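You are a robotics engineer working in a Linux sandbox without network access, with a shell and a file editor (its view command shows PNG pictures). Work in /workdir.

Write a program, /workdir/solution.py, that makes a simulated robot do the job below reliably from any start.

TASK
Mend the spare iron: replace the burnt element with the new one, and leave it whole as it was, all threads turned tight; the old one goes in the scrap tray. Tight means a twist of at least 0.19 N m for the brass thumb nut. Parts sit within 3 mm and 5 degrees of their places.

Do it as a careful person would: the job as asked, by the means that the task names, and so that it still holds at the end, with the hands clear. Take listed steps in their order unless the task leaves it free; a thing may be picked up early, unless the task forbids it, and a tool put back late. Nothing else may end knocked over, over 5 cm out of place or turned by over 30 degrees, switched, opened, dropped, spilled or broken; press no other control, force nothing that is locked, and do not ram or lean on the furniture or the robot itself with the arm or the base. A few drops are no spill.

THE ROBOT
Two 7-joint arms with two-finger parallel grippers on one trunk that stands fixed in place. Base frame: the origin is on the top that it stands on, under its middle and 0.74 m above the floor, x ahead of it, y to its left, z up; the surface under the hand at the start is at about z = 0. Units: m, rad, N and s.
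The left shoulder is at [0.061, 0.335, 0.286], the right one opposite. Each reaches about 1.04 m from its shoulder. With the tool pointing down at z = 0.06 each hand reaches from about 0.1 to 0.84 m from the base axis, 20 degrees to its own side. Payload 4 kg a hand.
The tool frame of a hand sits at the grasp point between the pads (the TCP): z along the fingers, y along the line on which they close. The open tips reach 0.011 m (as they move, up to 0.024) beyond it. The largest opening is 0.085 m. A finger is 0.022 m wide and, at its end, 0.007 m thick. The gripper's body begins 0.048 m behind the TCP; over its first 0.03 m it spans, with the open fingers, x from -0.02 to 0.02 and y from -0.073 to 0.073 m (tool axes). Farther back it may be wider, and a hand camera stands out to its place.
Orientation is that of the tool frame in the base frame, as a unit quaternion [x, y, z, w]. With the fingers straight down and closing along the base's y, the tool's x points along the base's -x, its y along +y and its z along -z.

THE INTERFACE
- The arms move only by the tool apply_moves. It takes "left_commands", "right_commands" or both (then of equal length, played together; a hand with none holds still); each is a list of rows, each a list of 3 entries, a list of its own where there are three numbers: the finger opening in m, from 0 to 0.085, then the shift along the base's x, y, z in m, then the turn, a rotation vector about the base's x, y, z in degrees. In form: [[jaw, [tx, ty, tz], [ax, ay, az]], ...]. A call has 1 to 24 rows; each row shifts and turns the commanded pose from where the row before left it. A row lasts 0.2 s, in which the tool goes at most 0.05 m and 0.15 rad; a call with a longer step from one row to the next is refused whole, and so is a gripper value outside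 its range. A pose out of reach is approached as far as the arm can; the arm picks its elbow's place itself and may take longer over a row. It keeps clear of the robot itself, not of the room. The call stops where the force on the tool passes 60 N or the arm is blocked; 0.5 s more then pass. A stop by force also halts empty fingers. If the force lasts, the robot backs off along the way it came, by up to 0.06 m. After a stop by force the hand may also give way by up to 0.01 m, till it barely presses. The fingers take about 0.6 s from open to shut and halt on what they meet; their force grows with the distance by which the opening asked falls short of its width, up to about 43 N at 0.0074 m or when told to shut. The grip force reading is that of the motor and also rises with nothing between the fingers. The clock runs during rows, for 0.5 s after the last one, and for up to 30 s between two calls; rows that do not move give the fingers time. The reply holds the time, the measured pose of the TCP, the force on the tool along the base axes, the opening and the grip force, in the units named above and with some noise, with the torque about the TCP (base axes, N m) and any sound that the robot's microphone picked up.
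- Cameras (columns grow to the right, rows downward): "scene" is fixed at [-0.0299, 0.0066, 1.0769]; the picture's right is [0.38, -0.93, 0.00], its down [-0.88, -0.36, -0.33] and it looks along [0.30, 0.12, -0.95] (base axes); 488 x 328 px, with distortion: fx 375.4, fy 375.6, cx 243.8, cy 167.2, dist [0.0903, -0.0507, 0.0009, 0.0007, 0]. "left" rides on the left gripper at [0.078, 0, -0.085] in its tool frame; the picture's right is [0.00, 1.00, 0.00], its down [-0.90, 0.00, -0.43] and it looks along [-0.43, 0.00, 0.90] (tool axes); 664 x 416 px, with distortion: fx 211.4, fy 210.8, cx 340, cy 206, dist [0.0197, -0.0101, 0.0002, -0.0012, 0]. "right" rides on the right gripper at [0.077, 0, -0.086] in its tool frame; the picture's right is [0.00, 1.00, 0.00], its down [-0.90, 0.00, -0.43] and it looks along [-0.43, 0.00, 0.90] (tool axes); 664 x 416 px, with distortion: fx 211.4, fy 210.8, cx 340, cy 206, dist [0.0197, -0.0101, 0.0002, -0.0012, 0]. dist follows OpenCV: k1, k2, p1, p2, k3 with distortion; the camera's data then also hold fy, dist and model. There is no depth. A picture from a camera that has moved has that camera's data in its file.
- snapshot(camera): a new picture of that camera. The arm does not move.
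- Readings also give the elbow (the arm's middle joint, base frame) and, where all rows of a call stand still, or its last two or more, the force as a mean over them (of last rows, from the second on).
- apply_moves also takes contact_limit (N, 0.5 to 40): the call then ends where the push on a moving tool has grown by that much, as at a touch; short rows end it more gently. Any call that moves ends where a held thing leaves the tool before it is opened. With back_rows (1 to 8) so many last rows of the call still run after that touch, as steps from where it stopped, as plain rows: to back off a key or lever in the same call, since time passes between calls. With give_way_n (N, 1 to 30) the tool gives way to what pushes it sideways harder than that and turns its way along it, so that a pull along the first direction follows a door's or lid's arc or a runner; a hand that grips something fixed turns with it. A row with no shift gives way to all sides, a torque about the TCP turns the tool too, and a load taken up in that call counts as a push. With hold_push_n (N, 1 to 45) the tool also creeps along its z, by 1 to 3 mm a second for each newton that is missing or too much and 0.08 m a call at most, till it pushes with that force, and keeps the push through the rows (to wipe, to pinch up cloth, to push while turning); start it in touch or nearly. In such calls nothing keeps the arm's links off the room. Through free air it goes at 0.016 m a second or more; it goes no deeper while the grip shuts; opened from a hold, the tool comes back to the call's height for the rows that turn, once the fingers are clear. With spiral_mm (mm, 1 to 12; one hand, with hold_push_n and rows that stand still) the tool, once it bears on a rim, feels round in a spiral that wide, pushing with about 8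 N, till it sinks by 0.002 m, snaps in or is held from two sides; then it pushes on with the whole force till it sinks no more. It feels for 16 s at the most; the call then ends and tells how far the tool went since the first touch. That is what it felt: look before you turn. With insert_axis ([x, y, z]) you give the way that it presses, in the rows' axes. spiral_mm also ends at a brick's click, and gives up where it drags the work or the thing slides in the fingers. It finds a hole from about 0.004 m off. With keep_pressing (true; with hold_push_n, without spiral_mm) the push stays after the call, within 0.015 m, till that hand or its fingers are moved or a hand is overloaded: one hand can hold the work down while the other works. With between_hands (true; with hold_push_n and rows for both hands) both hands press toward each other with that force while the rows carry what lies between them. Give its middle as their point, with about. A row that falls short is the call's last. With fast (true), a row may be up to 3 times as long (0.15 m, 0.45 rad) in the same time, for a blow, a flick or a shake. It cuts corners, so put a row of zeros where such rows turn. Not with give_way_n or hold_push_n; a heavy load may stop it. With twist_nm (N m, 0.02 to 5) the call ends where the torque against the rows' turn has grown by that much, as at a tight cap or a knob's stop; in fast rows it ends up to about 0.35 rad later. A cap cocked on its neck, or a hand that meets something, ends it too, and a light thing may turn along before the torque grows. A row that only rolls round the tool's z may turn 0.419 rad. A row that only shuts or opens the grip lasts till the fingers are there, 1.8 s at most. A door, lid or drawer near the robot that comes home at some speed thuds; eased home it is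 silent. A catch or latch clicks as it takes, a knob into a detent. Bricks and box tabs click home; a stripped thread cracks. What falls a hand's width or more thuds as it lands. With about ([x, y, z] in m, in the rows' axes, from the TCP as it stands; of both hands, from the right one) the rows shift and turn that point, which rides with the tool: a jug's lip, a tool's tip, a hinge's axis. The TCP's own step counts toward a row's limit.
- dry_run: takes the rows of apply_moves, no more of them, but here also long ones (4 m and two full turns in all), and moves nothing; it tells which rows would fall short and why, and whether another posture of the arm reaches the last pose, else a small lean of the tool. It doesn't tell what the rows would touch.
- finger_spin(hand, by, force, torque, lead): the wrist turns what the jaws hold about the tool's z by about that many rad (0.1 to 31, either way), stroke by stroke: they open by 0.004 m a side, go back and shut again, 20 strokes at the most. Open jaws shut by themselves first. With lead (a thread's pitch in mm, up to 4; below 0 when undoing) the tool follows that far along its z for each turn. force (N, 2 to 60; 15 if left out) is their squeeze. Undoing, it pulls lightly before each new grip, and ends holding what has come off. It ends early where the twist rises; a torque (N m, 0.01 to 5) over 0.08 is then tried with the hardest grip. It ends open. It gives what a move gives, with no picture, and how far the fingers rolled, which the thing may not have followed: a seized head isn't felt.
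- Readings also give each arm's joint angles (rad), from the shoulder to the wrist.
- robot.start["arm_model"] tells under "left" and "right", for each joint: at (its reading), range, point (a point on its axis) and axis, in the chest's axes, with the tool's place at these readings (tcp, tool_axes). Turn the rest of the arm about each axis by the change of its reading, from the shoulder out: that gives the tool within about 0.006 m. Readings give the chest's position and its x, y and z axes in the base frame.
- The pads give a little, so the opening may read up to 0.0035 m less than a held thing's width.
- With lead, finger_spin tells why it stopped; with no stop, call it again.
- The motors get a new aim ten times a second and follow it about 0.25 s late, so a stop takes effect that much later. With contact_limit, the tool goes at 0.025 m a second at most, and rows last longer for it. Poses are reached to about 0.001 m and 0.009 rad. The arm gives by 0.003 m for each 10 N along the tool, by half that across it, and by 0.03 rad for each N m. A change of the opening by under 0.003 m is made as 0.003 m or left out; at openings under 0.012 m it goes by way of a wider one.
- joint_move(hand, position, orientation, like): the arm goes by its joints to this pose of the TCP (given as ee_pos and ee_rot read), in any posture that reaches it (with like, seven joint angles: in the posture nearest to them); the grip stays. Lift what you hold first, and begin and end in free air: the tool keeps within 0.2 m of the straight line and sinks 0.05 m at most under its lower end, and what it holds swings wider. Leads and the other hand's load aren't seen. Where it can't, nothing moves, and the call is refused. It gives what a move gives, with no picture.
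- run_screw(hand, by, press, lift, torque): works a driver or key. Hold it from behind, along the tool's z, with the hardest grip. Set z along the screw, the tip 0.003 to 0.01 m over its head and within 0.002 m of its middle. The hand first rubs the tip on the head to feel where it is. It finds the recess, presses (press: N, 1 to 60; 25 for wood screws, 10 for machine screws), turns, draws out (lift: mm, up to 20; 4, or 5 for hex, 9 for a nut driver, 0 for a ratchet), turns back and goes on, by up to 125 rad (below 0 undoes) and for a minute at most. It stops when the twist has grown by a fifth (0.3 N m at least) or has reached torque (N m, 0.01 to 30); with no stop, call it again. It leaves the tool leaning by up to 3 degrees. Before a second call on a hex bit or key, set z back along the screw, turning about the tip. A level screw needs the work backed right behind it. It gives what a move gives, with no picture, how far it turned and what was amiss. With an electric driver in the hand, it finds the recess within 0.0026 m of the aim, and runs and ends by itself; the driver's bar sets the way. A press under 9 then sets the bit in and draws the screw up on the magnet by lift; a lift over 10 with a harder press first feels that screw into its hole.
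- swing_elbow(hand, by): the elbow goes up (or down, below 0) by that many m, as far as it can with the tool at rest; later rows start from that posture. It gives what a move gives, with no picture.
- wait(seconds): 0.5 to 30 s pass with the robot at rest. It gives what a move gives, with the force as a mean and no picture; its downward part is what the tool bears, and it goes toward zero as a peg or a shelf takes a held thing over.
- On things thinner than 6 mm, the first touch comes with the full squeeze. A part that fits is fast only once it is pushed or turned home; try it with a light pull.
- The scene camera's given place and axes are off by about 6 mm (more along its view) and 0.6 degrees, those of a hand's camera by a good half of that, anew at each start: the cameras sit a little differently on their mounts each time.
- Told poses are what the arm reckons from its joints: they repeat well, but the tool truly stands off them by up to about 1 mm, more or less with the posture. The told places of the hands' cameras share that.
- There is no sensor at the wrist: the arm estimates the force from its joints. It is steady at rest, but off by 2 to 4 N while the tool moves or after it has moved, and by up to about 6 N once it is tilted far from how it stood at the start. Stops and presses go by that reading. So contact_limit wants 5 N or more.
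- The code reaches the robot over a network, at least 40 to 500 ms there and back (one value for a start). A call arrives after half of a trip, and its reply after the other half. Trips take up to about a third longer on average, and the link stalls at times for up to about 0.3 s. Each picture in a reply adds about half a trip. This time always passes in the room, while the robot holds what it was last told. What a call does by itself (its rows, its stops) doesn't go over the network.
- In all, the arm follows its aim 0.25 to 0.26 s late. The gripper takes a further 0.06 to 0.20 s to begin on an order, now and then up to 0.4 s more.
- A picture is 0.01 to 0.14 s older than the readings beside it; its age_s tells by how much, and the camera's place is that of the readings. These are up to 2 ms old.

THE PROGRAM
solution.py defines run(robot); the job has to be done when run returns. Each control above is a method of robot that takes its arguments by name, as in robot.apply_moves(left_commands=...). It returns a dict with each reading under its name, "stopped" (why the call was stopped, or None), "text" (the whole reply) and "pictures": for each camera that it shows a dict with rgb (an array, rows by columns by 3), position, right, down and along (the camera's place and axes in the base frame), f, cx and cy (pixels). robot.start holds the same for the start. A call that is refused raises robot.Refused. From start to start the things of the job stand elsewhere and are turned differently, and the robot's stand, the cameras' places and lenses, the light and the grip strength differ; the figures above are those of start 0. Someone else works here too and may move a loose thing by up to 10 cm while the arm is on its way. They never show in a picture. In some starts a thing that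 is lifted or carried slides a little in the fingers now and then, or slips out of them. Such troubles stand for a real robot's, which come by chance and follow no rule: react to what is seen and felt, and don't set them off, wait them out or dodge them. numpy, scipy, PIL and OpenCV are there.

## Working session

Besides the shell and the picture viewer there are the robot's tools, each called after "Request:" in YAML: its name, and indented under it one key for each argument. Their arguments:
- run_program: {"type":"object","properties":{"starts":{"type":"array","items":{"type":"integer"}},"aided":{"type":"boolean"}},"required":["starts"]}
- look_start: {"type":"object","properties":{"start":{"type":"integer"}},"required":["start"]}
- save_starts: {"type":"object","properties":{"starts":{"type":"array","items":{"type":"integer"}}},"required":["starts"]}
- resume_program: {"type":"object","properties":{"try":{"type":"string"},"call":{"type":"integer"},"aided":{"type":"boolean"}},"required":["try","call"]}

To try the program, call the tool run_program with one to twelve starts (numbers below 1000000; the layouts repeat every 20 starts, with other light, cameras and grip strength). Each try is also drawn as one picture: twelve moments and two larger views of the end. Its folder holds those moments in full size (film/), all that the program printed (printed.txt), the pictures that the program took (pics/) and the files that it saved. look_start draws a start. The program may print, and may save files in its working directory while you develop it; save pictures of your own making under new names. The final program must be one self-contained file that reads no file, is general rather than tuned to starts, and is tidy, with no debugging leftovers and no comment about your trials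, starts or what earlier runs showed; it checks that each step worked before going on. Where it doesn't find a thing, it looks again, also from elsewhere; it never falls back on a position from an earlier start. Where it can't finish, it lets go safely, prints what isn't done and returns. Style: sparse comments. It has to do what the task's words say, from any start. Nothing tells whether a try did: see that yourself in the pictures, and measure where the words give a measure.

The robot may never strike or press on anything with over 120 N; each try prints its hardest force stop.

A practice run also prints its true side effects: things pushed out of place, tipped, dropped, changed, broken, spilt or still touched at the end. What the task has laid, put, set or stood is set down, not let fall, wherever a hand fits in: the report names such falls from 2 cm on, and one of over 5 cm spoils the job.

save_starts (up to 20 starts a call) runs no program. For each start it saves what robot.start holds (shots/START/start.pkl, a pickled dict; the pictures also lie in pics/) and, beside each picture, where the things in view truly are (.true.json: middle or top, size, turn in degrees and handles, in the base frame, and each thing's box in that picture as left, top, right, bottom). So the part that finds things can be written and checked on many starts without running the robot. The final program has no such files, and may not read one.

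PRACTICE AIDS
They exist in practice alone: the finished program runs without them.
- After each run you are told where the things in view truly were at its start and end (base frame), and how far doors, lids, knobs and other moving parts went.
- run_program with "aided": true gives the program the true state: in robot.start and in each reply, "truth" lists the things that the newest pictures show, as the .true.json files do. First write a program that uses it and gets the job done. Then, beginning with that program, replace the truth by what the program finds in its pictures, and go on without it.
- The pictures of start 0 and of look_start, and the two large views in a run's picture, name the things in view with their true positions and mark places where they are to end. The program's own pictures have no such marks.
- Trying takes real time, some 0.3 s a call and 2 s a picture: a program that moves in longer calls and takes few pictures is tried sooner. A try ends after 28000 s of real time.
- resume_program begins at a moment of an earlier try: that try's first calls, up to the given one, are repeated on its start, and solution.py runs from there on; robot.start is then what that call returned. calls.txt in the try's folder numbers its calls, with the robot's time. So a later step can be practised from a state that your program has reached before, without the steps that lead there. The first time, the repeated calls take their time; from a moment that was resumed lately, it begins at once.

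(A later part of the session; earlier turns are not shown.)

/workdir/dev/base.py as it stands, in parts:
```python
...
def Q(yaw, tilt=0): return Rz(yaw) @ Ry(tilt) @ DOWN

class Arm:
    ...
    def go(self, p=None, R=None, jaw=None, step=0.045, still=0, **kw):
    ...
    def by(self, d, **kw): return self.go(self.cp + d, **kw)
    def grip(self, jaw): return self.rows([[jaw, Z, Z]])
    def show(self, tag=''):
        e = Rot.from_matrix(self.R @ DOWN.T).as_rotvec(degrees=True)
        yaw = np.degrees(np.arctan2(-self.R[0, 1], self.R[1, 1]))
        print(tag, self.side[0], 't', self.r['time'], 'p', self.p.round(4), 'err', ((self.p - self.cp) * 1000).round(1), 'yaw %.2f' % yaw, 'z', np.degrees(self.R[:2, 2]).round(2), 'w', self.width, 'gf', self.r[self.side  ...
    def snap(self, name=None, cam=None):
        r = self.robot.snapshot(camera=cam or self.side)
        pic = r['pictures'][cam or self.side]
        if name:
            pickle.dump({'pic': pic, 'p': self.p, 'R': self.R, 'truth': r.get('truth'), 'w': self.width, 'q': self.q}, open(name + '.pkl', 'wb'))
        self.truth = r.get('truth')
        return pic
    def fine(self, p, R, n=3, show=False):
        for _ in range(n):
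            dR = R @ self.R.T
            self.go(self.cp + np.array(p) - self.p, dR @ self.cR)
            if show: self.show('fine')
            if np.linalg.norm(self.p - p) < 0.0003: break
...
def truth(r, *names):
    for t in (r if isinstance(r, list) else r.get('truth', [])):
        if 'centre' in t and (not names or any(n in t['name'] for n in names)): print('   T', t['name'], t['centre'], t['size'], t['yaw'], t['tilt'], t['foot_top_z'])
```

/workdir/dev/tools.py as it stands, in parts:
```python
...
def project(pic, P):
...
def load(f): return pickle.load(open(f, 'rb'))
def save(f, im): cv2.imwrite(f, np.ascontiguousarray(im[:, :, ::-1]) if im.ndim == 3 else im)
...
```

```bash
cd /workdir; cat runs/007*/printed.txt | cut -c1-260; tail -3 runs/007*/calls.txt;  python3 -c "
import sys; sys.path.insert(0,'dev')
from tools import *
g=lambda n:load(f'runs/007_start0/{n}.pkl')['pic']['rgb'][::-1,::-1]
save('v/a.png',np.vstack([np.hstack([g(i) for i in r]) for r in [('nutup','nuttable'),('nutup2','cover0')]]))
"
```

```text
 r t 123.8 p [ 0.2801 -0.0084  0.1048] err [-0.1 -0.3  0.4] yaw -45.03 z [-0.04 -0.11] w 0.0239 gf 16.4 F [-0.9 -1.2 -0.3] T [ 0.23 -0.03 -0.04] q [ 1.11  0.48  0.19  1.99 -0.14  0.68  1.53]  
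 r t 126.1 p [ 0.2806 -0.0402  0.1609] err [ 0.6 -0.2  0.9] yaw -90.00 z [-0.08  0.08] w 0.0239 gf 16.8 F [-0.8  0.5  0.1] T [ 0.11  0.02 -0.01] q [ 1.26  0.34  0.45  2.01 -0.2   0.84  0.87]  
nut down r t 136.6 p [ 0.1413 -0.1182  0.0268] err [1.3 1.8 6.3] yaw -90.00 z [-0.16 -0.16] w 0.0239 gf 16.9 F [-0.6  0.8  1.5] T [ 0.01 -0.08  0.02] q [ 0.38  1.25 -1.5   2.53  1.44  1.27 -1.31]  
 r t 138.8 p [ 0.1409 -0.1185  0.0771] err [0.9 1.5 6.6] yaw -89.84 z [-0.08 -0.08] w 0.0407 gf 0.0 F [0.3 0.3 0.5] T [-0.07  0.1  -0.05] q [ 0.31  1.14 -1.67  2.49  1.22  1.29 -1.19]  
   T brass thumb nut [0.28, 0.173, 0.064] [0.025, 0.025, 0.014] -90.0 0 [0.057, 0.071]
   T brass thumb nut [0.141, -0.118, 0.007] [0.025, 0.025, 0.014] 45.0 0 [0.0, 0.014]
 r t 141.2 p [ 0.2506 -0.2988  0.2558] err [0.6 1.2 5.8] yaw -89.92 z [-0.32 -0.32] w 0.0407 gf 0.0 F [0.7 1.2 0.5] T [-0.22  0.22 -0.08] q [-0.57  1.2  -2.49  2.2   0.65  1.97 -0.44]  
 l t 147.9 p [0.2795 0.1734 0.12  ] err [-0.5  0.4 -0. ] yaw 149.98 z [-0.16  0.28] w 0.0344 gf 0.1 F [-0.2  0.1  0.3] T [ 0.04 -0.05 -0.06] q [ 0.38  0.26 -0.28  2.32  0.13  0.58 -0.24]  
fine l t 148.8 p [0.2798 0.173  0.0999] err [-0.7  0.4 -0.1] yaw 150.20 z [-0.09 -0.33] w 0.0344 gf 0.1 F [ 0.6 -0.5 -0.1] T [-0.01 -0.07  0.08] q [ 0.4   0.31 -0.26  2.35  0.16  0.49 -0.26]  
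 l t 149.7 p [0.2797 0.1731 0.083 ] err [-0.8  0.5 -0. ] yaw 150.20 z [-0.09 -0.33] w 0.0344 gf 0.0 F [-0.1 -0.4 -0.1] T [0.04 0.02 0.03] q [ 0.43  0.36 -0.23  2.38  0.19  0.42 -0.3 ]  
turned l t 153.4 p [0.2812 0.1724 0.0836] err [ 0.7 -0.2  0.1] yaw -29.55 z [0.14 0.08] w 0.0239 gf 19.0 F [ 2.9 -0.7  0.2] T [-0.26 -0.02 -0.03] q [ 1.17  0.4   0.71  2.4  -0.56  0.5  -2.62]  
turned l t 160.6 p [0.2808 0.1725 0.0835] err [ 0.3 -0.1 -0.5] yaw -29.66 z [-0.24  0.42] w 0.0239 gf 16.5 F [ 0.5 -0.8  0.2] T [ 0.08  0.   -0.02] q [ 1.18  0.42  0.74  2.39 -0.58  0.52 -2.6 ]  
turned l t 168.4 p [0.2805 0.1727 0.0842] err [-0.   0.1 -0.3] yaw -29.55 z [-0.05  0.25] w 0.0239 gf 21.0 F [-1.3  0.4  2. ] T [-0.06  0.03 -0.05] q [ 1.18  0.41  0.72  2.39 -0.56  0.51 -2.62]  
turned l t 175.6 p [0.2807 0.1726 0.084 ] err [ 0.2  0.  -1. ] yaw -29.91 z [-0.22  0.06] w 0.0239 gf 15.9 F [ 0.1 -0.3 -0.5] T [ 0.   -0.01 -0.01] q [ 1.17  0.41  0.71  2.39 -0.56  0.5  -2.61]  
turned l t 182.8 p [0.2807 0.1725 0.0838] err [ 0.2 -0.1 -1.7] yaw -29.91 z [-0.27  0.31] w 0.0239 gf 16.4 F [ 1.2  0.  -1. ] T [-0.23  0.02  0.06] q [ 1.19  0.42  0.74  2.39 -0.58  0.52 -2.6 ]  
turned l t 190.0 p [0.2806 0.1725 0.0833] err [ 0.1 -0.1 -2.7] yaw -29.91 z [0.03 0.11] w 0.0239 gf 16.3 F [ 0.6 -0.3 -0.2] T [ 0.08  0.25 -0.11] q [ 1.18  0.41  0.72  2.4  -0.57  0.5  -2.61]  
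turned l t 197.6 p [0.2804 0.1725 0.0836] err [-0.1 -0.1 -2.9] yaw -29.91 z [-0.27  0.31] w 0.0239 gf 17.1 F [ 1.9 -0.3 -0.5] T [0.14 0.2  0.12] q [ 1.17  0.41  0.72  2.39 -0.56  0.51 -2.62]  
turned l t 204.8 p [0.2802 0.1725 0.0839] err [-0.3 -0.1 -3.1] yaw -29.55 z [-0.08  0.14] w 0.0239 gf 20.6 F [-0.1  0.   4.7] T [ 0.13  0.08 -0.07] q [ 1.19  0.41  0.74  2.4  -0.58  0.51 -2.6 ]  
turned l t 212.0 p [0.28   0.1727 0.0837] err [-0.5  0.1 -3.8] yaw -29.91 z [-0.16  0.28] w 0.0239 gf 16.9 F [ 1.1 -0.4 -0.4] T [-0.08  0.15 -0.1 ] q [ 1.18  0.41  0.73  2.4  -0.57  0.51 -2.6 ]  
turned l t 219.2 p [0.2804 0.1724 0.0841] err [-0.1 -0.2 -3.9] yaw -29.55 z [-0.05  0.25] w 0.0239 gf 16.8 F [ 0.6 -1.2  3.4] T [ 0.29  0.21 -0.09] q [ 1.18  0.41  0.73  2.39 -0.57  0.51 -2.62]  
turned l t 226.8 p [0.2809 0.1723 0.0834] err [ 0.4 -0.3 -5.1] yaw -29.80 z [-0.08  0.14] w 0.0239 gf 16.8 F [ 1.3 -3.2  0.6] T [-0.04  0.16 -0.09] q [ 1.18  0.41  0.72  2.4  -0.57  0.5  -2.61]  
turned l t 234.1 p [0.2804 0.1724 0.0836] err [-0.1 -0.2 -5.4] yaw -29.80 z [-0.16  0.28] w 0.0239 gf 16.7 F [ 1.   0.  -0.2] T [ 0.02 -0.06 -0.11] q [ 1.19  0.42  0.74  2.39 -0.58  0.52 -2.59]  
pulled l t 235.4 p [0.2803 0.1726 0.0838] err [-0.2  0.  -8.2] yaw -29.91 z [-0.16  0.28] w 0.0239 gf 16.5 F [ 1.73 -0.58 -7.21] T [ 0.   -0.07 -0.06] q [ 1.19  0.42  0.74  2.39 -0.58  0.52 -2.59]  
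turned l t 243.5 p [0.2801 0.173  0.0833] err [-0.4  0.4 -6.2] yaw -30.02 z [0.01 0.47] w 0.0239 gf 16.6 F [-1.8 -0.5 -0.5] T [-0.21  0.02  0.07] q [ 1.19  0.41  0.73  2.4  -0.57  0.5  -2.61]  
pulled l t 244.8 p [0.2797 0.1732 0.0853] err [-0.8  0.6 -7.2] yaw -30.02 z [0.01 0.47] w 0.0239 gf 16.9 F [-0.05 -0.32 -1.02] T [-0.18  0.06 -0.02] q [ 1.2   0.4   0.74  2.39 -0.56  0.51 -2.62]  
nut down l t 255.0 p [0.1405 0.1383 0.0909] err [ 0.5 -1.7 70.4] yaw -90.00 z [-0.32  0.32] w 0.0239 gf 16.5 F [0.1 0.3 0.5] T [ 0.1  -0.04 -0.02] q [ 0.8   0.27 -0.43  2.53  0.3   0.38 -3.07]  
 l t 258.1 p [0.1397 0.1384 0.241 ] err [-0.3 -1.6 70.5] yaw -89.84 z [-0.08  0.57] w 0.0405 gf 0.0 F [ 1.9 -0.7 -0.2] T [-0.06  0.22 -0.05] q [ 0.57 -0.17 -0.5   2.22 -0.09  1.08 -2.6 ]  
 l t 259.6 p [0.2812 0.0804 0.2696] err [ 1.2 -1.6 69.6] yaw -89.92 z [-0.41  0.73] w 0.0603 gf 0.1 F [ 0.  -0.6 -1.4] T [ 0.03 -0.16  0.08] q [ 0.48  0.14 -0.41  1.85  0.06  1.18 -2.49]  
 l t 261.1 p [0.2804 0.0797 0.1853] err [ 0.4 -2.3 70.3] yaw -89.84 z [-0.24  0.57] w 0.0603 gf 0.0 F [-0.2 -0.5  0.5] T [ 0.23 -0.09 -0.14] q [ 0.53  0.26 -0.39  2.03  0.13  0.89 -2.56]  
97 259.8 s snapshot
98 261.1 s apply_moves
99 261.4 s snapshot
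```

View /workdir/v/a.png

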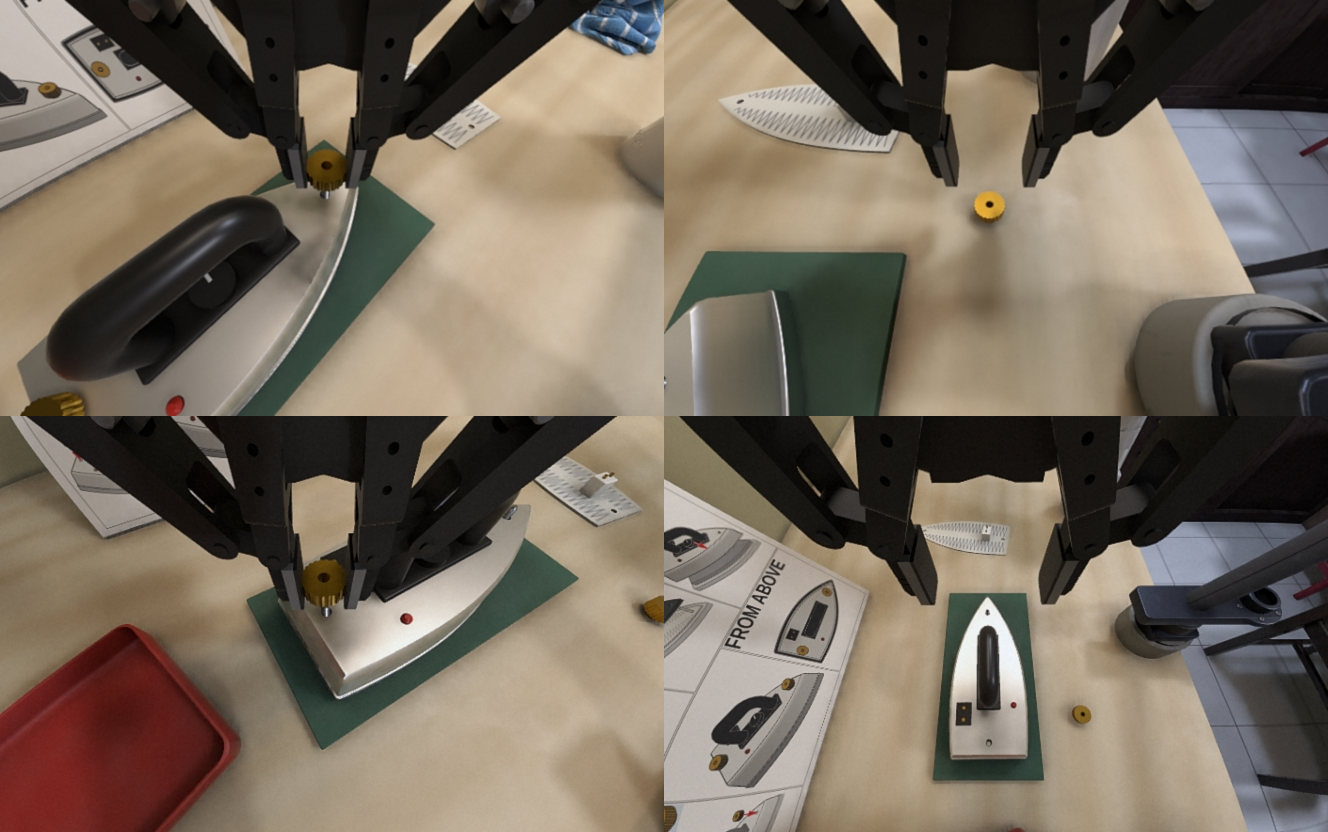

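```bash
cd /workdir; cat > dev/e4.py <<'EOF'
def run(robot):
    L, R = Arm(robot, 'left'), Arm(robot, 'right')
    L.jaw = 0.05
    r = robot.dry_run(left_commands=[[0.05, [-0.14, 0.06, -0.16], Z]]); print(r)
    L.go([0.28, 0.081, 0.15], Q(-90)); L.fine([0.28, 0.081, 0.15], Q(-90)); L.snap('c_pre')
    L.by([0, 0, -0.035]); L.show(); L.grip(0.0); L.show(); L.snap('c_grip')
    for k in range(4):
        L.by([0, 0, 0.015], step=0.005, still=2); L.show('lift'); truth(L.r, 'cover', 'sole')
        if k in (0, 3): L.snap('c_up%d' % k)
    L.go([0.44, 0.2, 0.175]); L.snap('c_away'); truth(L.truth)
    r = L.go([0.44, 0.2, 0.08], contact_limit=8, step=0.01); L.show('down'); print(r['text'][-600:])
    L.grip(0.05); L.by([0, 0, 0.08]); L.snap('c_table'); truth(L.truth, 'cover')
    L.go([0.28, 0.08, 0.17], Q(-90, 25), jaw=0.085); L.snap('p0'); truth(L.truth)
    L.go([0.28, 0.08, 0.09], Q(-90)); L.snap('p1')
    L.go([0.28, 0.08, 0.09], Q(-180)); L.snap('p2')
    L.go([0.30, 0.08, 0.12], Q(-180, 25)); L.snap('p3')
    L.go([0.25, 0.08, 0.09], Q(-180, -20)); L.snap('p4')
EOF
cat dev/base.py dev/e4.py > solution.py
```

```text
(no output)
```

Request:
resume_program:
  try: "007_start0"
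  call: 99
  aided: true

```text
start 0: the program crashed; ended at 279 s after 17 calls; force stops 0; side effects: mend cover is still touched; picture: runs/008_start0/film.png
truly, at the start (base frame, m): new element middle [0.344, -0.241, 0.012], turned -9.0 degrees; iron cover middle [0.28, 0.072, 0.072], turned -90.0 degrees; brass thumb nut middle [0.28, 0.173, 0.064], turned -90.0 degrees; brass thumb nut middle [0.28, -0.008, 0.064], turned -90.0 degrees; scrap tray top [0.261, 0.416, 0.004], turned -71.0 degrees; iron leaflet middle [0.615, 0.121, 0.133], turned -92.0 degrees; scrap tray middle [0.261, 0.416, 0.014], turned -71.0 degrees; rubber service mat middle [0.28, 0.07, 0.005], turned -90.0 degrees; soleplate middle [0.28, 0.072, 0.038], turned -90.0 degrees
truly, at the end (base frame, m): new element middle [0.344, -0.241, 0.012], turned -9.0 degrees; pressure plate middle [0.28, 0.073, 0.036], turned -90.0 degrees; iron cover middle [0.44, 0.19, 0.132], turned -90.0 degrees; brass thumb nut middle [0.14, 0.138, 0.007], turned 12.0 degrees; brass thumb nut middle [0.141, -0.118, 0.007], turned 45.0 degrees; burnt element middle [0.28, 0.073, 0.033], turned -90.0 degrees; scrap tray top [0.261, 0.416, 0.004], turned -71.0 degrees; iron leaflet middle [0.615, 0.121, 0.133], turned -92.0 degrees; soleplate middle [0.28, 0.071, 0.038], turned -90.0 degrees; rubber service mat middle [0.28, 0.07, 0.005], turned -90.0 degrees; scrap tray middle [0.261, 0.416, 0.014], turned -71.0 degrees; striped t-shirt middle [0.218, -0.661, 0.032], its own corners (two of the hem, then the upper outer ends) [[0.139, -0.665, 0.001], [0.211, -0.657, 0.001], [0.267, -0.759, 0.001], [0.163, -0.584, 0.001]], the middle of its top edge [0.302, -0.683, 0.005],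 20% lying open
6  0.32 -0.35  2.11  0.17  0.74 -2.59]  
   T iron cover [0.28, 0.07, 0.102] [0.243, 0.111, 0.1] -90.0 1 [0.051, 0.153]
   T soleplate [0.28, 0.071, 0.038] [0.247, 0.115, 0.058] -90.0 0 [0.009, 0.067]
lift l t 274.3 p [0.2797 0.0811 0.1603] err [-0.1  0.4  0.1] yaw -89.92 z [0.16 0.  ] w 0.0228 gf 42.7 F [ 1.02 -0.16 -4.53] T [ 0.14  0.23 -0.09] q [ 0.56  0.29 -0.36  2.08  0.14  0.79 -2.57]  
   T iron cover [0.28, 0.07, 0.117] [0.243, 0.111, 0.1] -90.0 1 [0.066, 0.168]
   T soleplate [0.28, 0.071, 0.038] [0.247, 0.115, 0.058] -90.0 0 [0.009, 0.067]
lift l t 276.2 p [0.2802 0.0807 0.1754] err [ 0.4 -0.   0.2] yaw -89.92 z [0.16 0.  ] w 0.0228 gf 42.9 F [ 0.08 -0.25 -5.14] T [ 0.02  0.01 -0.1 ] q [ 0.55  0.26 -0.36  2.06  0.13  0.84 -2.55]  
   T iron cover [0.28, 0.07, 0.132] [0.243, 0.111, 0.1] -90.0 1 [0.082, 0.183]
   T soleplate [0.28, 0.071, 0.038] [0.247, 0.115, 0.058] -90.0 0 [0.009, 0.067]
   T new element [0.344, -0.241, 0.012] [0.222, 0.095, 0.024] -9.0 0 [0.0, 0.024]
   T pressure plate [0.28, 0.073, 0.036] [0.222, 0.095, 0.025] -90.0 0 [0.024, 0.049]
   T iron cover [0.44, 0.19, 0.132] [0.243, 0.111, 0.1] -90.0 1 [0.081, 0.183]
   T brass thumb nut [0.14, 0.138, 0.007] [0.025, 0.025, 0.014] 12.0 0 [0.0, 0.014]
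   T brass thumb nut [0.141, -0.118, 0.007] [0.025, 0.025, 0.014] 45.0 0 [0.0, 0.014]
   T burnt element [0.28, 0.073, 0.033] [0.222, 0.095, 0.024] -90.0 0 [0.021, 0.045]
   T iron leaflet [0.615, 0.121, 0.133] [0.42, 0.193, 0.265] -92.0 0 [0.0, 0.265]
   T soleplate [0.28, 0.071, 0.038] [0.247, 0.115, 0.058] -90.0 0 [0.009, 0.067]
   T rubber service mat [0.28, 0.07, 0.005] [0.3, 0.15, 0.009] -90.0 0 [0.0, 0.009]
   T scrap tray [0.261, 0.416, 0.014] [0.27, 0.145, 0.028] -71.0 0 [0.0, 0.028]
Traceback (most recent call last):
  File "solution.py", line 85, in run
    L.go([0.44, 0.2, 0.175]); L.snap('c_away'); truth(L.truth)
                                                ~~~~~^^^^^^^^^
  File "solution.py", line 75, in truth
    if 'centre' in t and (not names or any(n in t['name'] for n in names)): print('   T', t['name'], t['centre'], t['size'], t['yaw'], t['tilt'], t['foot_top_z'])
                                                                                                                  ~^^^^^^^^
KeyError: 'size'
```

```bash
cd /workdir; cat runs/008*/printed.txt | cut -c1-1260; tail -1 runs/008*/calls.txt;  python3 -c "
import sys; sys.path.insert(0,'dev')
from tools import *
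g=lambda n:load(f'runs/008_start0/{n}.pkl')['pic']['rgb'][::-1,::-1]
save('v/a.png',np.vstack([np.hstack([g(i) for i in r]) for r in [('c_grip','c_up3'),('p0','p1'),('p2','p4')]]))
"
```

```text
{'stopped': None, 'text': 'left hand would fall short: row 1 (row 1: joint 4, 7 at its end (1 is at the shoulder); short by 0.035 m and 0.0 rad; no clear posture reaches the last pose from here; it does with the tool turned by [0.0, 0.262, 0.0] rad about the base axes)', 'left hand would fall short': 'row 1 (row 1: joint 4, 7 at its end (1 is at the shoulder); short by 0.035 m and 0.0 rad; no clear posture reaches the last pose from here; it does with the tool turned by [0.0, 0.262, 0.0] rad about the base axes)', 'truth': [{'name': 'new element', 'centre': [0.344, -0.241, 0.012], 'size': [0.222, 0.095, 0.024], 'yaw': -9.0, 'tilt': 0, 'foot_top_z': [0.0, 0.024]}, {'name': 'iron cover', 'centre': [0.28, 0.07, 0.072], 'size': [0.243, 0.111, 0.1], 'yaw': -90.0, 'tilt': 0, 'foot_top_z': [0.022, 0.122]}, {'name': 'brass thumb nut', 'centre': [0.14, 0.138, 0.007], 'size': [0.025, 0.025, 0.014], 'yaw': 12.0, 'tilt': 0, 'foot_top_z': [0.0, 0.014]}, {'name': 'brass thumb nut', 'centre': [0.141, -0.118, 0.007], 'size': [0.025, 0.025, 0.014], 'yaw': 45.0, 'tilt': 0, 'foot_top_z': [0.0, 0.014]}, {'name': 'scrap tray', 'top': [0.261, 0.416, 0.004], 'size': [0.264, 0.139], 'yaw': -71.0}, {'name': 'soleplate', 'centre': [0.28, 0.071, 0.038], 'size': [0.24
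 l t 266.9 p [0.2799 0.0811 0.1148] err [ 0.1  0.4 -0.4] yaw -89.92 z [0.08 0.08] w 0.0504 gf 0.0 F [ 0.7 -0.3 -0.2] T [-0.08  0.05  0.13] q [ 0.59  0.39 -0.33  2.15  0.21  0.64 -2.64]  
 l t 268.2 p [0.2797 0.0812 0.115 ] err [-0.1  0.5 -0.2] yaw -89.92 z [0.08 0.08] w 0.0228 gf 43.5 F [ 0.68 -0.48 -0.24] T [-0.09  0.08  0.11] q [ 0.59  0.39 -0.33  2.15  0.21  0.64 -2.64]  
lift l t 270.2 p [0.2793 0.0814 0.1297] err [-0.5  0.7 -0.5] yaw -89.92 z [0.16 0.  ] w 0.0228 gf 42.8 F [ 0.77 -0.04 -4.01] T [-0.06  0.03 -0.15] q [ 0.57  0.35 -0.34  2.13  0.19  0.69 -2.62]  
   T iron cover [0.279, 0.07, 0.087] [0.243, 0.111, 0.1] -90.0 1 [0.036, 0.137]
   T soleplate [0.28, 0.071, 0.038] [0.247, 0.115, 0.058] -90.0 0 [0.009, 0.067]
lift l t 272.4 p [0.2799 0.0809 0.1447] err [ 0.1  0.2 -0.5] yaw -89.92 z [0.16 0.  ] w 0.0228 gf 42.4 F [ 0.59  0.11 -4.6 ] T [-0.11  0.1  -0.17] q [ 0.56  0.32 -0.35  2.11  0.17  0.74 -2.59]  
   T iron cover [0.28, 0.07, 0.102] [0.243, 0.111, 0.1] -90.0 1 [0.051, 0.153]
   T soleplate [0.28, 0.071, 0.038] [0.247, 0.115, 0.058] -90.0 0 [0.009, 0.067]
lift l t 274.3 p [0.2797 0.0811 0.1603] err [-0.1  0.4  0.1] yaw -89.92 z [0.16 0.  ] w 0.0228 gf 42.7 F [ 1.02 -0.16 -4.53] T [ 0.14  0.23 -0.09] q [ 0.56  0.29 -0.36  2.08  0.14  0.79 -2.57]  
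   T iron cover [0.28, 0.07, 0.117] [0.243, 0.111, 0.1] -90.0 1 [0.066, 0.168]
   T soleplate [0.28, 0.071, 0.038] [0.247, 0.115, 0.058] -90.0 0 [0.009, 0.067]
lift l t 276.2 p [0.2802 0.0807 0.1754] err [ 0.4 -0.   0.2] yaw -89.92 z [0.16 0.  ] w 0.0228 gf 42.9 F [ 0.08 -0.25 -5.14] T [ 0.02  0.01 -0.1 ] q [ 0.55  0.26 -0.36  2.06  0.13  0.84 -2.55]  
   T iron cover [0.28, 0.07, 0.132] [0.243, 0.111, 0.1] -90.0 1 [0.082, 0.183]
   T soleplate [0.28, 0.071, 0.038] [0.247, 0.115, 0.058] -90.0 0 [0.009, 0.067]
   T new element [0.344, -0.241, 0.012] [0.222, 0.095, 0.024] -9.0 0 [0.0, 0.024]
   T pressure plate [0.28, 0.073, 0.036] [0.222, 0.095, 0.025] -90.0 0 [0.024, 0.049]
   T iron cover [0.44, 0.19, 0.132] [0.243, 0.111, 0.1] -90.0 1 [0.081, 0.183]
   T brass thumb nut [0.14, 0.138, 0.007] [0.025, 0.025, 0.014] 12.0 0 [0.0, 0.014]
   T brass thumb nut [0.141, -0.118, 0.007] [0.025, 0.025, 0.014] 45.0 0 [0.0, 0.014]
   T burnt element [0.28, 0.073, 0.033] [0.222, 0.095, 0.024] -90.0 0 [0.021, 0.045]
   T iron leaflet [0.615, 0.121, 0.133] [0.42, 0.193, 0.265] -92.0 0 [0.0, 0.265]
   T soleplate [0.28, 0.071, 0.038] [0.247, 0.115, 0.058] -90.0 0 [0.009, 0.067]
   T rubber service mat [0.28, 0.07, 0.005] [0.3, 0.15, 0.009] -90.0 0 [0.0, 0.009]
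   T scrap tray [0.261, 0.416, 0.014] [0.27, 0.145, 0.028] -71.0 0 [0.0, 0.028]
Traceback (most recent call last):
  File "solution.py", line 85, in run
    L.go([0.44, 0.2, 0.175]); L.snap('c_away'); truth(L.truth)
                                                ~~~~~^^^^^^^^^
  File "solution.py", line 75, in truth
    if 'centre' in t and (not names or any(n in t['name'] for n in names)): print('   T', t['name'], t['centre'], t['size'], t['yaw'], t['tilt'], t['foot_top_z'])
                                                                                                                  ~^^^^^^^^
KeyError: 'size'
116 278.4 s snapshotTraceback (most recent call last):
  File "<string>", line 5, in <module>
    save('v/a.png',np.vstack([np.hstack([g(i) for i in r]) for r in [('c_grip','c_up3'),('p0','p1'),('p2','p4')]]))
                                         ~^^^
  File "<string>", line 4, in <lambda>
    g=lambda n:load(f'runs/008_start0/{n}.pkl')['pic']['rgb'][::-1,::-1]
               ~~~~^^^^^^^^^^^^^^^^^^^^^^^^^^^^
  File "/workdir/dev/tools.py", line 20, in load
    def load(f): return pickle.load(open(f, 'rb'))
                                    ~~~~^^^^^^^^^
FileNotFoundError: [Errno 2] No such file or directory: 'runs/008_start0/p0.pkl'
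```

View /workdir/v/a.png

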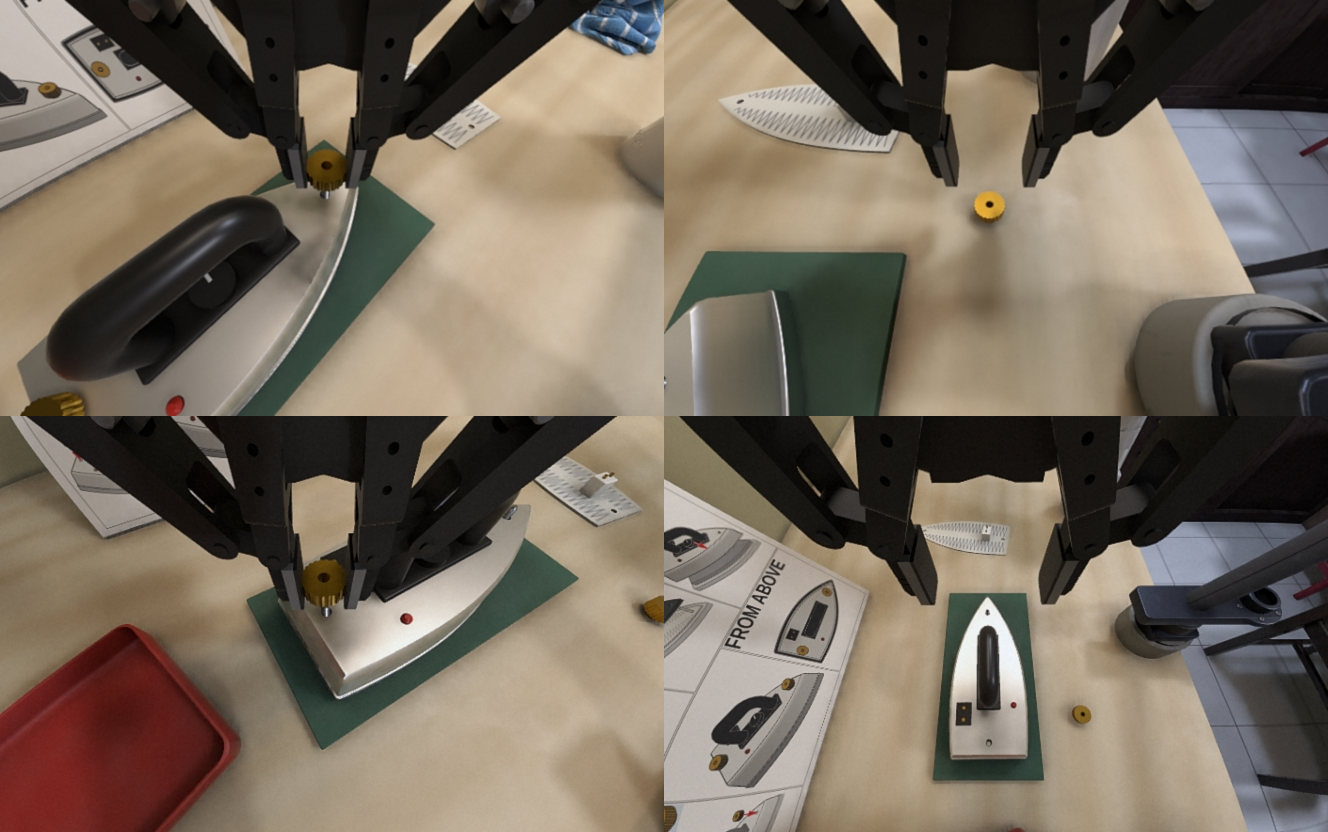

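```bash
cd /workdir; sed -i "s/if 'centre' in t and (not names/if 'foot_top_z' in t and (not names/" dev/base.py; sed -i "/dry_run/d" dev/e4.py; cat dev/base.py dev/e4.py > solution.py
```

```text
(no output)
```

Request:
resume_program:
  try: "007_start0"
  call: 99
  aided: true

```text
start 0: the program ran to its end; ended at 298 s after 30 calls; force stops 0; side effects: none; picture: runs/009_start0/film.png
truly, at the start (base frame, m): new element middle [0.344, -0.241, 0.012], turned -9.0 degrees; iron cover middle [0.28, 0.072, 0.072], turned -90.0 degrees; brass thumb nut middle [0.28, 0.173, 0.064], turned -90.0 degrees; brass thumb nut middle [0.28, -0.008, 0.064], turned -90.0 degrees; scrap tray top [0.261, 0.416, 0.004], turned -71.0 degrees; iron leaflet middle [0.615, 0.121, 0.133], turned -92.0 degrees; scrap tray middle [0.261, 0.416, 0.014], turned -71.0 degrees; rubber service mat middle [0.28, 0.07, 0.005], turned -90.0 degrees; soleplate middle [0.28, 0.072, 0.038], turned -90.0 degrees
truly, at the end (base frame, m): new element middle [0.344, -0.241, 0.012], turned -9.0 degrees; pressure plate middle [0.28, 0.073, 0.036], turned -90.0 degrees; iron cover middle [0.439, 0.189, 0.05], turned -90.0 degrees; brass thumb nut middle [0.14, 0.138, 0.007], turned 12.0 degrees; brass thumb nut middle [0.141, -0.118, 0.007], turned 45.0 degrees; burnt element middle [0.28, 0.073, 0.033], turned -90.0 degrees; scrap tray top [0.261, 0.416, 0.004], turned -71.0 degrees; soleplate middle [0.28, 0.071, 0.038], turned -90.0 degrees; rubber service mat middle [0.28, 0.07, 0.005], turned -90.0 degrees; scrap tray middle [0.261, 0.416, 0.014], turned -71.0 degrees; iron leaflet middle [0.615, 0.121, 0.133], turned -92.0 degrees; striped t-shirt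 middle [0.218, -0.661, 0.032], its own corners (two of the hem, then the upper outer ends) [[0.139, -0.665, 0.001], [0.211, -0.657, 0.001], [0.267, -0.759, 0.001], [0.163, -0.584, 0.001]], the middle of its top edge [0.302, -0.683, 0.005], 20% lying open
 [0.439, 0.189, 0.132] [0.243, 0.111, 0.1] -90.0 1 [0.081, 0.183]
   T brass thumb nut [0.14, 0.138, 0.007] [0.025, 0.025, 0.014] 12.0 0 [0.0, 0.014]
   T brass thumb nut [0.141, -0.118, 0.007] [0.025, 0.025, 0.014] 45.0 0 [0.0, 0.014]
   T burnt element [0.28, 0.073, 0.033] [0.222, 0.095, 0.024] -90.0 0 [0.021, 0.045]
   T iron leaflet [0.615, 0.121, 0.133] [0.42, 0.193, 0.265] -92.0 0 [0.0, 0.265]
   T soleplate [0.28, 0.071, 0.038] [0.247, 0.115, 0.058] -90.0 0 [0.009, 0.067]
   T rubber service mat [0.28, 0.07, 0.005] [0.3, 0.15, 0.009] -90.0 0 [0.0, 0.009]
   T scrap tray [0.261, 0.416, 0.014] [0.27, 0.145, 0.028] -71.0 0 [0.0, 0.028]
down l t 283.8 p [0.4399 0.1993 0.093 ] err [0. 0. 0.] yaw -89.92 z [-0.49 -0.16] w 0.0228 gf 43.3 F [ 0.   1.  -3.8] T [-0.24 -0.01 -0.08] q [ 0.18  0.54 -0.2   1.95  0.16  0.68 -2.05] stopped in row 10 (left hand): the force on the tool changed by as much as was asked; the commanded pose now lies on the row's line, as far along as the tool got 
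t_ee_rot: [0.707, 0.708, -0.005, 0.002]
right_wrist_force: [0.2, 1.7, 1.2]
right_ft_torque: [-0.3, 0.16, -0.1]
right_grip_width: 0.0407
right_finger_force: 0.0
right_joint angles: [-0.571, 1.197, -2.484, 2.204, 0.654, 1.967, -0.44]
right_elbow: [0.3789, -0.555, 0.443]
left joints allow a turn about the tool's z of: [6.109, -2.269]
chest position: [0.0001, -0.0001, 0.2857]
chest axes: [[1.0, 0.0, 0.0], [0.0, 1.0, 0.0], [0.0, 0.0, 1.0]]
stopped in row 10 (left hand): the force on the tool changed by as much as was asked; the commanded pose now lies on the row's line, as far along as the tool got
   T iron cover [0.439, 0.189, 0.05] [0.243, 0.111, 0.1] -90.0 0 [0.0, 0.1]
   T new element [0.344, -0.241, 0.012] [0.222, 0.095, 0.024] -9.0 0 [0.0, 0.024]
   T pressure plate [0.28, 0.073, 0.036] [0.222, 0.095, 0.025] -90.0 0 [0.024, 0.049]
   T iron cover [0.439, 0.189, 0.05] [0.243, 0.111, 0.1] -90.0 0 [0.0, 0.1]
   T brass thumb nut [0.14, 0.138, 0.007] [0.025, 0.025, 0.014] 12.0 0 [0.0, 0.014]
   T brass thumb nut [0.141, -0.118, 0.007] [0.025, 0.025, 0.014] 45.0 0 [0.0, 0.014]
   T burnt element [0.28, 0.073, 0.033] [0.222, 0.095, 0.024] -90.0 0 [0.021, 0.045]
   T soleplate [0.28, 0.071, 0.038] [0.247, 0.115, 0.058] -90.0 0 [0.009, 0.067]
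   T rubber service mat [0.28, 0.07, 0.005] [0.3, 0.15, 0.009] -90.0 0 [0.0, 0.009]
   T iron leaflet [0.615, 0.121, 0.133] [0.42, 0.193, 0.265] -92.0 0 [0.0, 0.265]
   T scrap tray [0.261, 0.416, 0.014] [0.27, 0.145, 0.028] -71.0 0 [0.0, 0.028]
```

```bash
cd /workdir; sed -n '/^down/,/pressure/p' runs/009*/printed.txt | cut -c1-1260; tail -1 runs/009*/calls.txt;  python3 -c "
import sys; sys.path.insert(0,'dev')
from tools import *
g=lambda n:load(f'runs/009_start0/{n}.pkl')['pic']['rgb'][::-1,::-1]
save('v/a.png',np.vstack([np.hstack([g(i) for i in r]) for r in [('c_grip','c_up3'),('p0','p1'),('p2','p4')]]))
"
```

```text
down l t 283.8 p [0.4399 0.1993 0.093 ] err [0. 0. 0.] yaw -89.92 z [-0.49 -0.16] w 0.0228 gf 43.3 F [ 0.   1.  -3.8] T [-0.24 -0.01 -0.08] q [ 0.18  0.54 -0.2   1.95  0.16  0.68 -2.05] stopped in row 10 (left hand): the force on the tool changed by as much as was asked; the commanded pose now lies on the row's line, as far along as the tool got 
t_ee_rot: [0.707, 0.708, -0.005, 0.002]
right_wrist_force: [0.2, 1.7, 1.2]
right_ft_torque: [-0.3, 0.16, -0.1]
right_grip_width: 0.0407
right_finger_force: 0.0
right_joint angles: [-0.571, 1.197, -2.484, 2.204, 0.654, 1.967, -0.44]
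right_elbow: [0.3789, -0.555, 0.443]
left joints allow a turn about the tool's z of: [6.109, -2.269]
chest position: [0.0001, -0.0001, 0.2857]
chest axes: [[1.0, 0.0, 0.0], [0.0, 1.0, 0.0], [0.0, 0.0, 1.0]]
stopped in row 10 (left hand): the force on the tool changed by as much as was asked; the commanded pose now lies on the row's line, as far along as the tool got
   T iron cover [0.439, 0.189, 0.05] [0.243, 0.111, 0.1] -90.0 0 [0.0, 0.1]
   T new element [0.344, -0.241, 0.012] [0.222, 0.095, 0.024] -9.0 0 [0.0, 0.024]
   T pressure plate [0.28, 0.073, 0.036] [0.222, 0.095, 0.025] -90.0 0 [0.024, 0.049]
129 298.3 s snapshot
```

View /workdir/v/a.png

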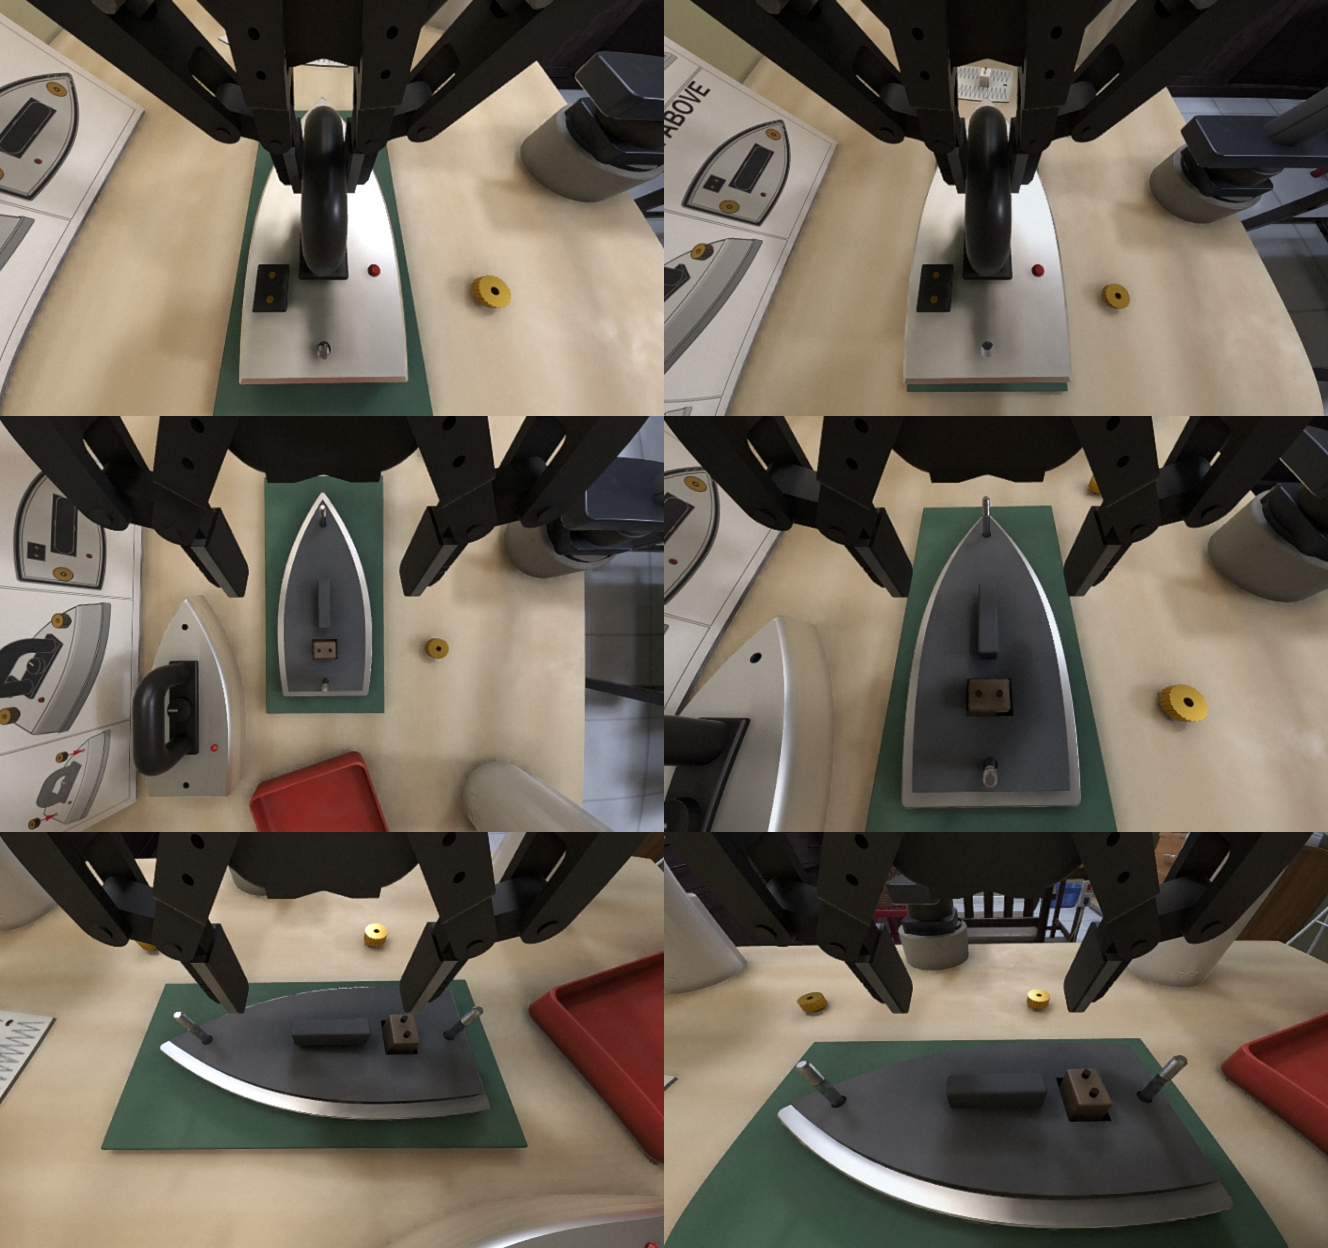

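```bash
cd /workdir; cat > dev/vis0.py <<'EOF'
import numpy as np, cv2, pickle, glob
from scipy.spatial.transform import Rotation as Rot
from scipy.optimize import least_squares
from tools import *
np.set_printoptions(suppress=True, linewidth=200, precision=4)
def corrected(pic, c):
    A = np.stack([pic['right'], pic['down'], pic['along']], 1)
    u, _, vt = np.linalg.svd(A); A = u @ vt
    p = dict(pic); p['position'] = pic['position'] + A @ c[3:6]
    A = A @ Rot.from_rotvec(c[:3]).as_matrix()
    p['right'], p['down'], p['along'] = A.T
    if len(c) > 6:
        p['f'] = pic['f'] * (1 + c[6]); p['fy'] = pic['fy'] * (1 + c[6]); p['cx'] = pic['cx'] + c[7] * 200; p['cy'] = pic['cy'] + c[8] * 200
    return p
def poly(pts, step, closed=True):
    pts = np.array(pts, float); P = []; T = []
    for a, b in zip(pts, np.roll(pts, -1, 0)) if closed else zip(pts[:-1], pts[1:]):
        L = np.linalg.norm(b - a); n = max(1, int(L / step))
        P.append(a + (b - a) * ((np.arange(n) + .5) / n)[:, None]); T.append(np.tile((b - a) / L, (n, 1)))
    return np.vstack(P), np.vstack(T)
def profiles(pic, P, T, R, ds=0.5):
    uv = project(pic, P); t = project(pic, P + 1e-4 * T) - uv
    t /= np.linalg.norm(t, axis=1, keepdims=True) + 1e-12
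    n = np.stack([-t[:, 1], t[:, 0]], 1)
    s = np.arange(-R, R + ds / 2, ds)
    im = pic['rgb'].astype(np.float32)
    pr = 0
    for k in (-1, 0, 1):
        q = (uv[:, None] + n[:, None] * s[None, :, None] + k * t[:, None]).astype(np.float32)
        pr = pr + cv2.remap(im, q[..., 0], q[..., 1], cv2.INTER_CUBIC) / 3
    ok = (uv[:, 0] > R + 2) & (uv[:, 0] < im.shape[1] - R - 3) & (uv[:, 1] > R + 2) & (uv[:, 1] < im.shape[0] - R - 3)
    return uv, n, s, pr, ok
EOF
cat > dev/cal0.py <<'EOF'
import sys; sys.path.insert(0,'dev')
from vis0 import *
def matedges(pic, R):
    P, T = poly([[0.205,-0.08,0.009],[0.355,-0.08,0.009],[0.355,0.22,0.009],[0.205,0.22,0.009]], 0.004)
    N = np.cross(T, [0,0,1.])   # outward
    facing = ((pic['position'] - P) * N).sum(1) > 0
    P[facing, 2] = 0.0
    uv, n, s, pr, ok = profiles(pic, P, T, R)
    flip = ((project(pic, P + 1e-4 * N) - uv) * n).sum(1) < 0
    n[flip] *= -1; pr[flip] = pr[flip, ::-1]
    g = pr[:, 2:, 0] - pr[:, :-2, 0]
    k = g[:, 1:-1].argmax(1) + 1; i = np.arange(len(k))
    a, b, c = g[i, k-1], g[i, k], g[i, k+1]
    off = s[k+1] + 0.25 * (a - c) / np.minimum(a - 2*b + c, -1e-6)
    ins = pr[i, np.maximum(k - 6, 0)]
    ok &= (b > 15) & (ins[:,1] > ins[:,0] * 1.15)
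    return P[ok], (uv + n * off[:, None])[ok], n[ok], facing[ok]
def calib(files, n=6, usefacing=True):
    D = [load(f) for f in files]
    c = np.zeros(n)
    for R in (16, 8, 4, 4):
        obs = [matedges(corrected(d['pic'], c), R) for d in D]
        if not usefacing: obs = [tuple(x[~o[3]] for x in o) for o in obs]
        f = lambda c: np.concatenate([((project(corrected(d['pic'], c), o[0]) - o[1]) * o[2]).sum(1) for d, o in zip(D, obs)])
        c = least_squares(f, c, loss='cauchy', f_scale=R / 8).x
    print('deg', np.degrees(c[:3]), 'mm', c[3:6] * 1000, c[6:])
    for fn, d, o in zip(files, D, obs):
        r = ((project(corrected(d['pic'], c), o[0]) - o[1]) * o[2]).sum(1)
        if len(r): print(fn, len(r), 'mad %.2f' % np.median(abs(r)), 'far %.2f' % np.median(r[~o[3]]) if (~o[3]).any() else '', 'near %.2f' % np.median(r[o[3]]) if o[3].any() else '')
    return c
if __name__ == '__main__':
    Lf = [f'runs/003_start0/{n}.pkl' for n in ('top180','side0','side1','n1L')] + [f'runs/007_start0/{n}.pkl' for n in ('nutup2','cover0','cover1')] + [f'runs/009_start0/{n}.pkl' for n in ('c_pre','c_grip','c_away','c_table','p0','p1','p2','p3','p4')]
    c = calib(Lf); np.save('dev/cL0.npy', c); calib(Lf, 9)
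    Rf = [f'runs/002_start0/{n}.pkl' for n in ('iron0','iron1','iron2','el0','el1')] + [f'runs/003_start0/{n}.pkl' for n in ('n0','n1','n2','n3')] + ['runs/007_start0/nutup.pkl','runs/007_start0/nuttable.pkl']
    c = calib(Rf); np.save('dev/cR0.npy', c)
EOF
python3 dev/cal0.py
```

```text
deg [0.0418 0.2304 0.3158] mm [-1.83    6.5854  2.2933] []
runs/003_start0/top180.pkl 177 mad 1.26 far 0.55 near -1.82
runs/003_start0/side0.pkl 109 mad 1.01 far 0.48 near -1.03
runs/003_start0/side1.pkl 79 mad 0.13 far -1.12 near 0.09
runs/003_start0/n1L.pkl 117 mad 0.35 far 0.20 near 0.36
runs/007_start0/nutup2.pkl 133 mad 0.41 far 0.32 
runs/007_start0/cover0.pkl 219 mad 0.11 far -0.00 
runs/007_start0/cover1.pkl 205 mad 0.22 far 0.05 
runs/009_start0/c_pre.pkl 166 mad 0.14 far -0.06 
runs/009_start0/c_grip.pkl 125 mad 0.45 far -0.45 
runs/009_start0/c_away.pkl 113 mad 0.08 far 0.09 near 0.05
runs/009_start0/c_table.pkl 132 mad 0.17 far 0.16 near 0.37
runs/009_start0/p0.pkl 190 mad 0.13 far -0.02 
runs/009_start0/p1.pkl 161 mad 0.40 far -0.40 
runs/009_start0/p2.pkl 185 mad 1.75 far -1.37 
runs/009_start0/p3.pkl 180 mad 0.94 far -0.94 
runs/009_start0/p4.pkl 139 mad 1.70 far 1.56 
deg [0.1781 0.4006 0.336 ] mm [-1.5951  6.2511  3.9471] [-0.0068  0.0046 -0.0045]
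runs/003_start0/top180.pkl 177 mad 1.07 far 0.23 near -1.83
runs/003_start0/side0.pkl 109 mad 0.91 far 0.34 near -0.96
runs/003_start0/side1.pkl 81 mad 0.13 far -0.02 near -0.05
runs/003_start0/n1L.pkl 118 mad 0.56 far -0.07 near 0.56
runs/007_start0/nutup2.pkl 132 mad 0.81 far 0.71 
runs/007_start0/cover0.pkl 220 mad 0.17 far -0.16 
runs/007_start0/cover1.pkl 205 mad 0.17 far -0.05 
runs/009_start0/c_pre.pkl 166 mad 0.20 far -0.11 
runs/009_start0/c_grip.pkl 126 mad 0.44 far -0.42 
runs/009_start0/c_away.pkl 111 mad 0.17 far 0.19 near 0.16
runs/009_start0/c_table.pkl 133 mad 0.35 far 0.34 near 0.60
runs/009_start0/p0.pkl 191 mad 0.13 far -0.03 
runs/009_start0/p1.pkl 160 mad 0.18 far -0.18 
runs/009_start0/p2.pkl 188 mad 1.57 far -0.82 
runs/009_start0/p3.pkl 180 mad 0.98 far -0.74 
runs/009_start0/p4.pkl 139 mad 1.58 far 1.58 
deg [-0.4871  0.1191 -0.4208] mm [ 1.5427  0.3642 -4.6319] []
runs/002_start0/iron0.pkl 201 mad 0.18 far 0.16 
runs/002_start0/iron1.pkl 161 mad 0.13 far 0.01 
runs/002_start0/iron2.pkl 152 mad 0.20 far 0.18 
runs/002_start0/el0.pkl 144 mad 0.22 far 0.08 near 1.49
runs/002_start0/el1.pkl 31 mad 0.14 far 0.14 near 2.86
runs/003_start0/n0.pkl 122 mad 0.24 far 0.18 
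runs/003_start0/n1.pkl 88 mad 0.11 far -0.04 
runs/003_start0/n2.pkl 139 mad 0.17 far -0.06 
runs/003_start0/n3.pkl 77 mad 0.36 far -0.33 
runs/007_start0/nutup.pkl 85 mad 0.08 far 0.04 
runs/007_start0/nuttable.pkl 72 mad 0.43 far -0.18 near 1.85
```

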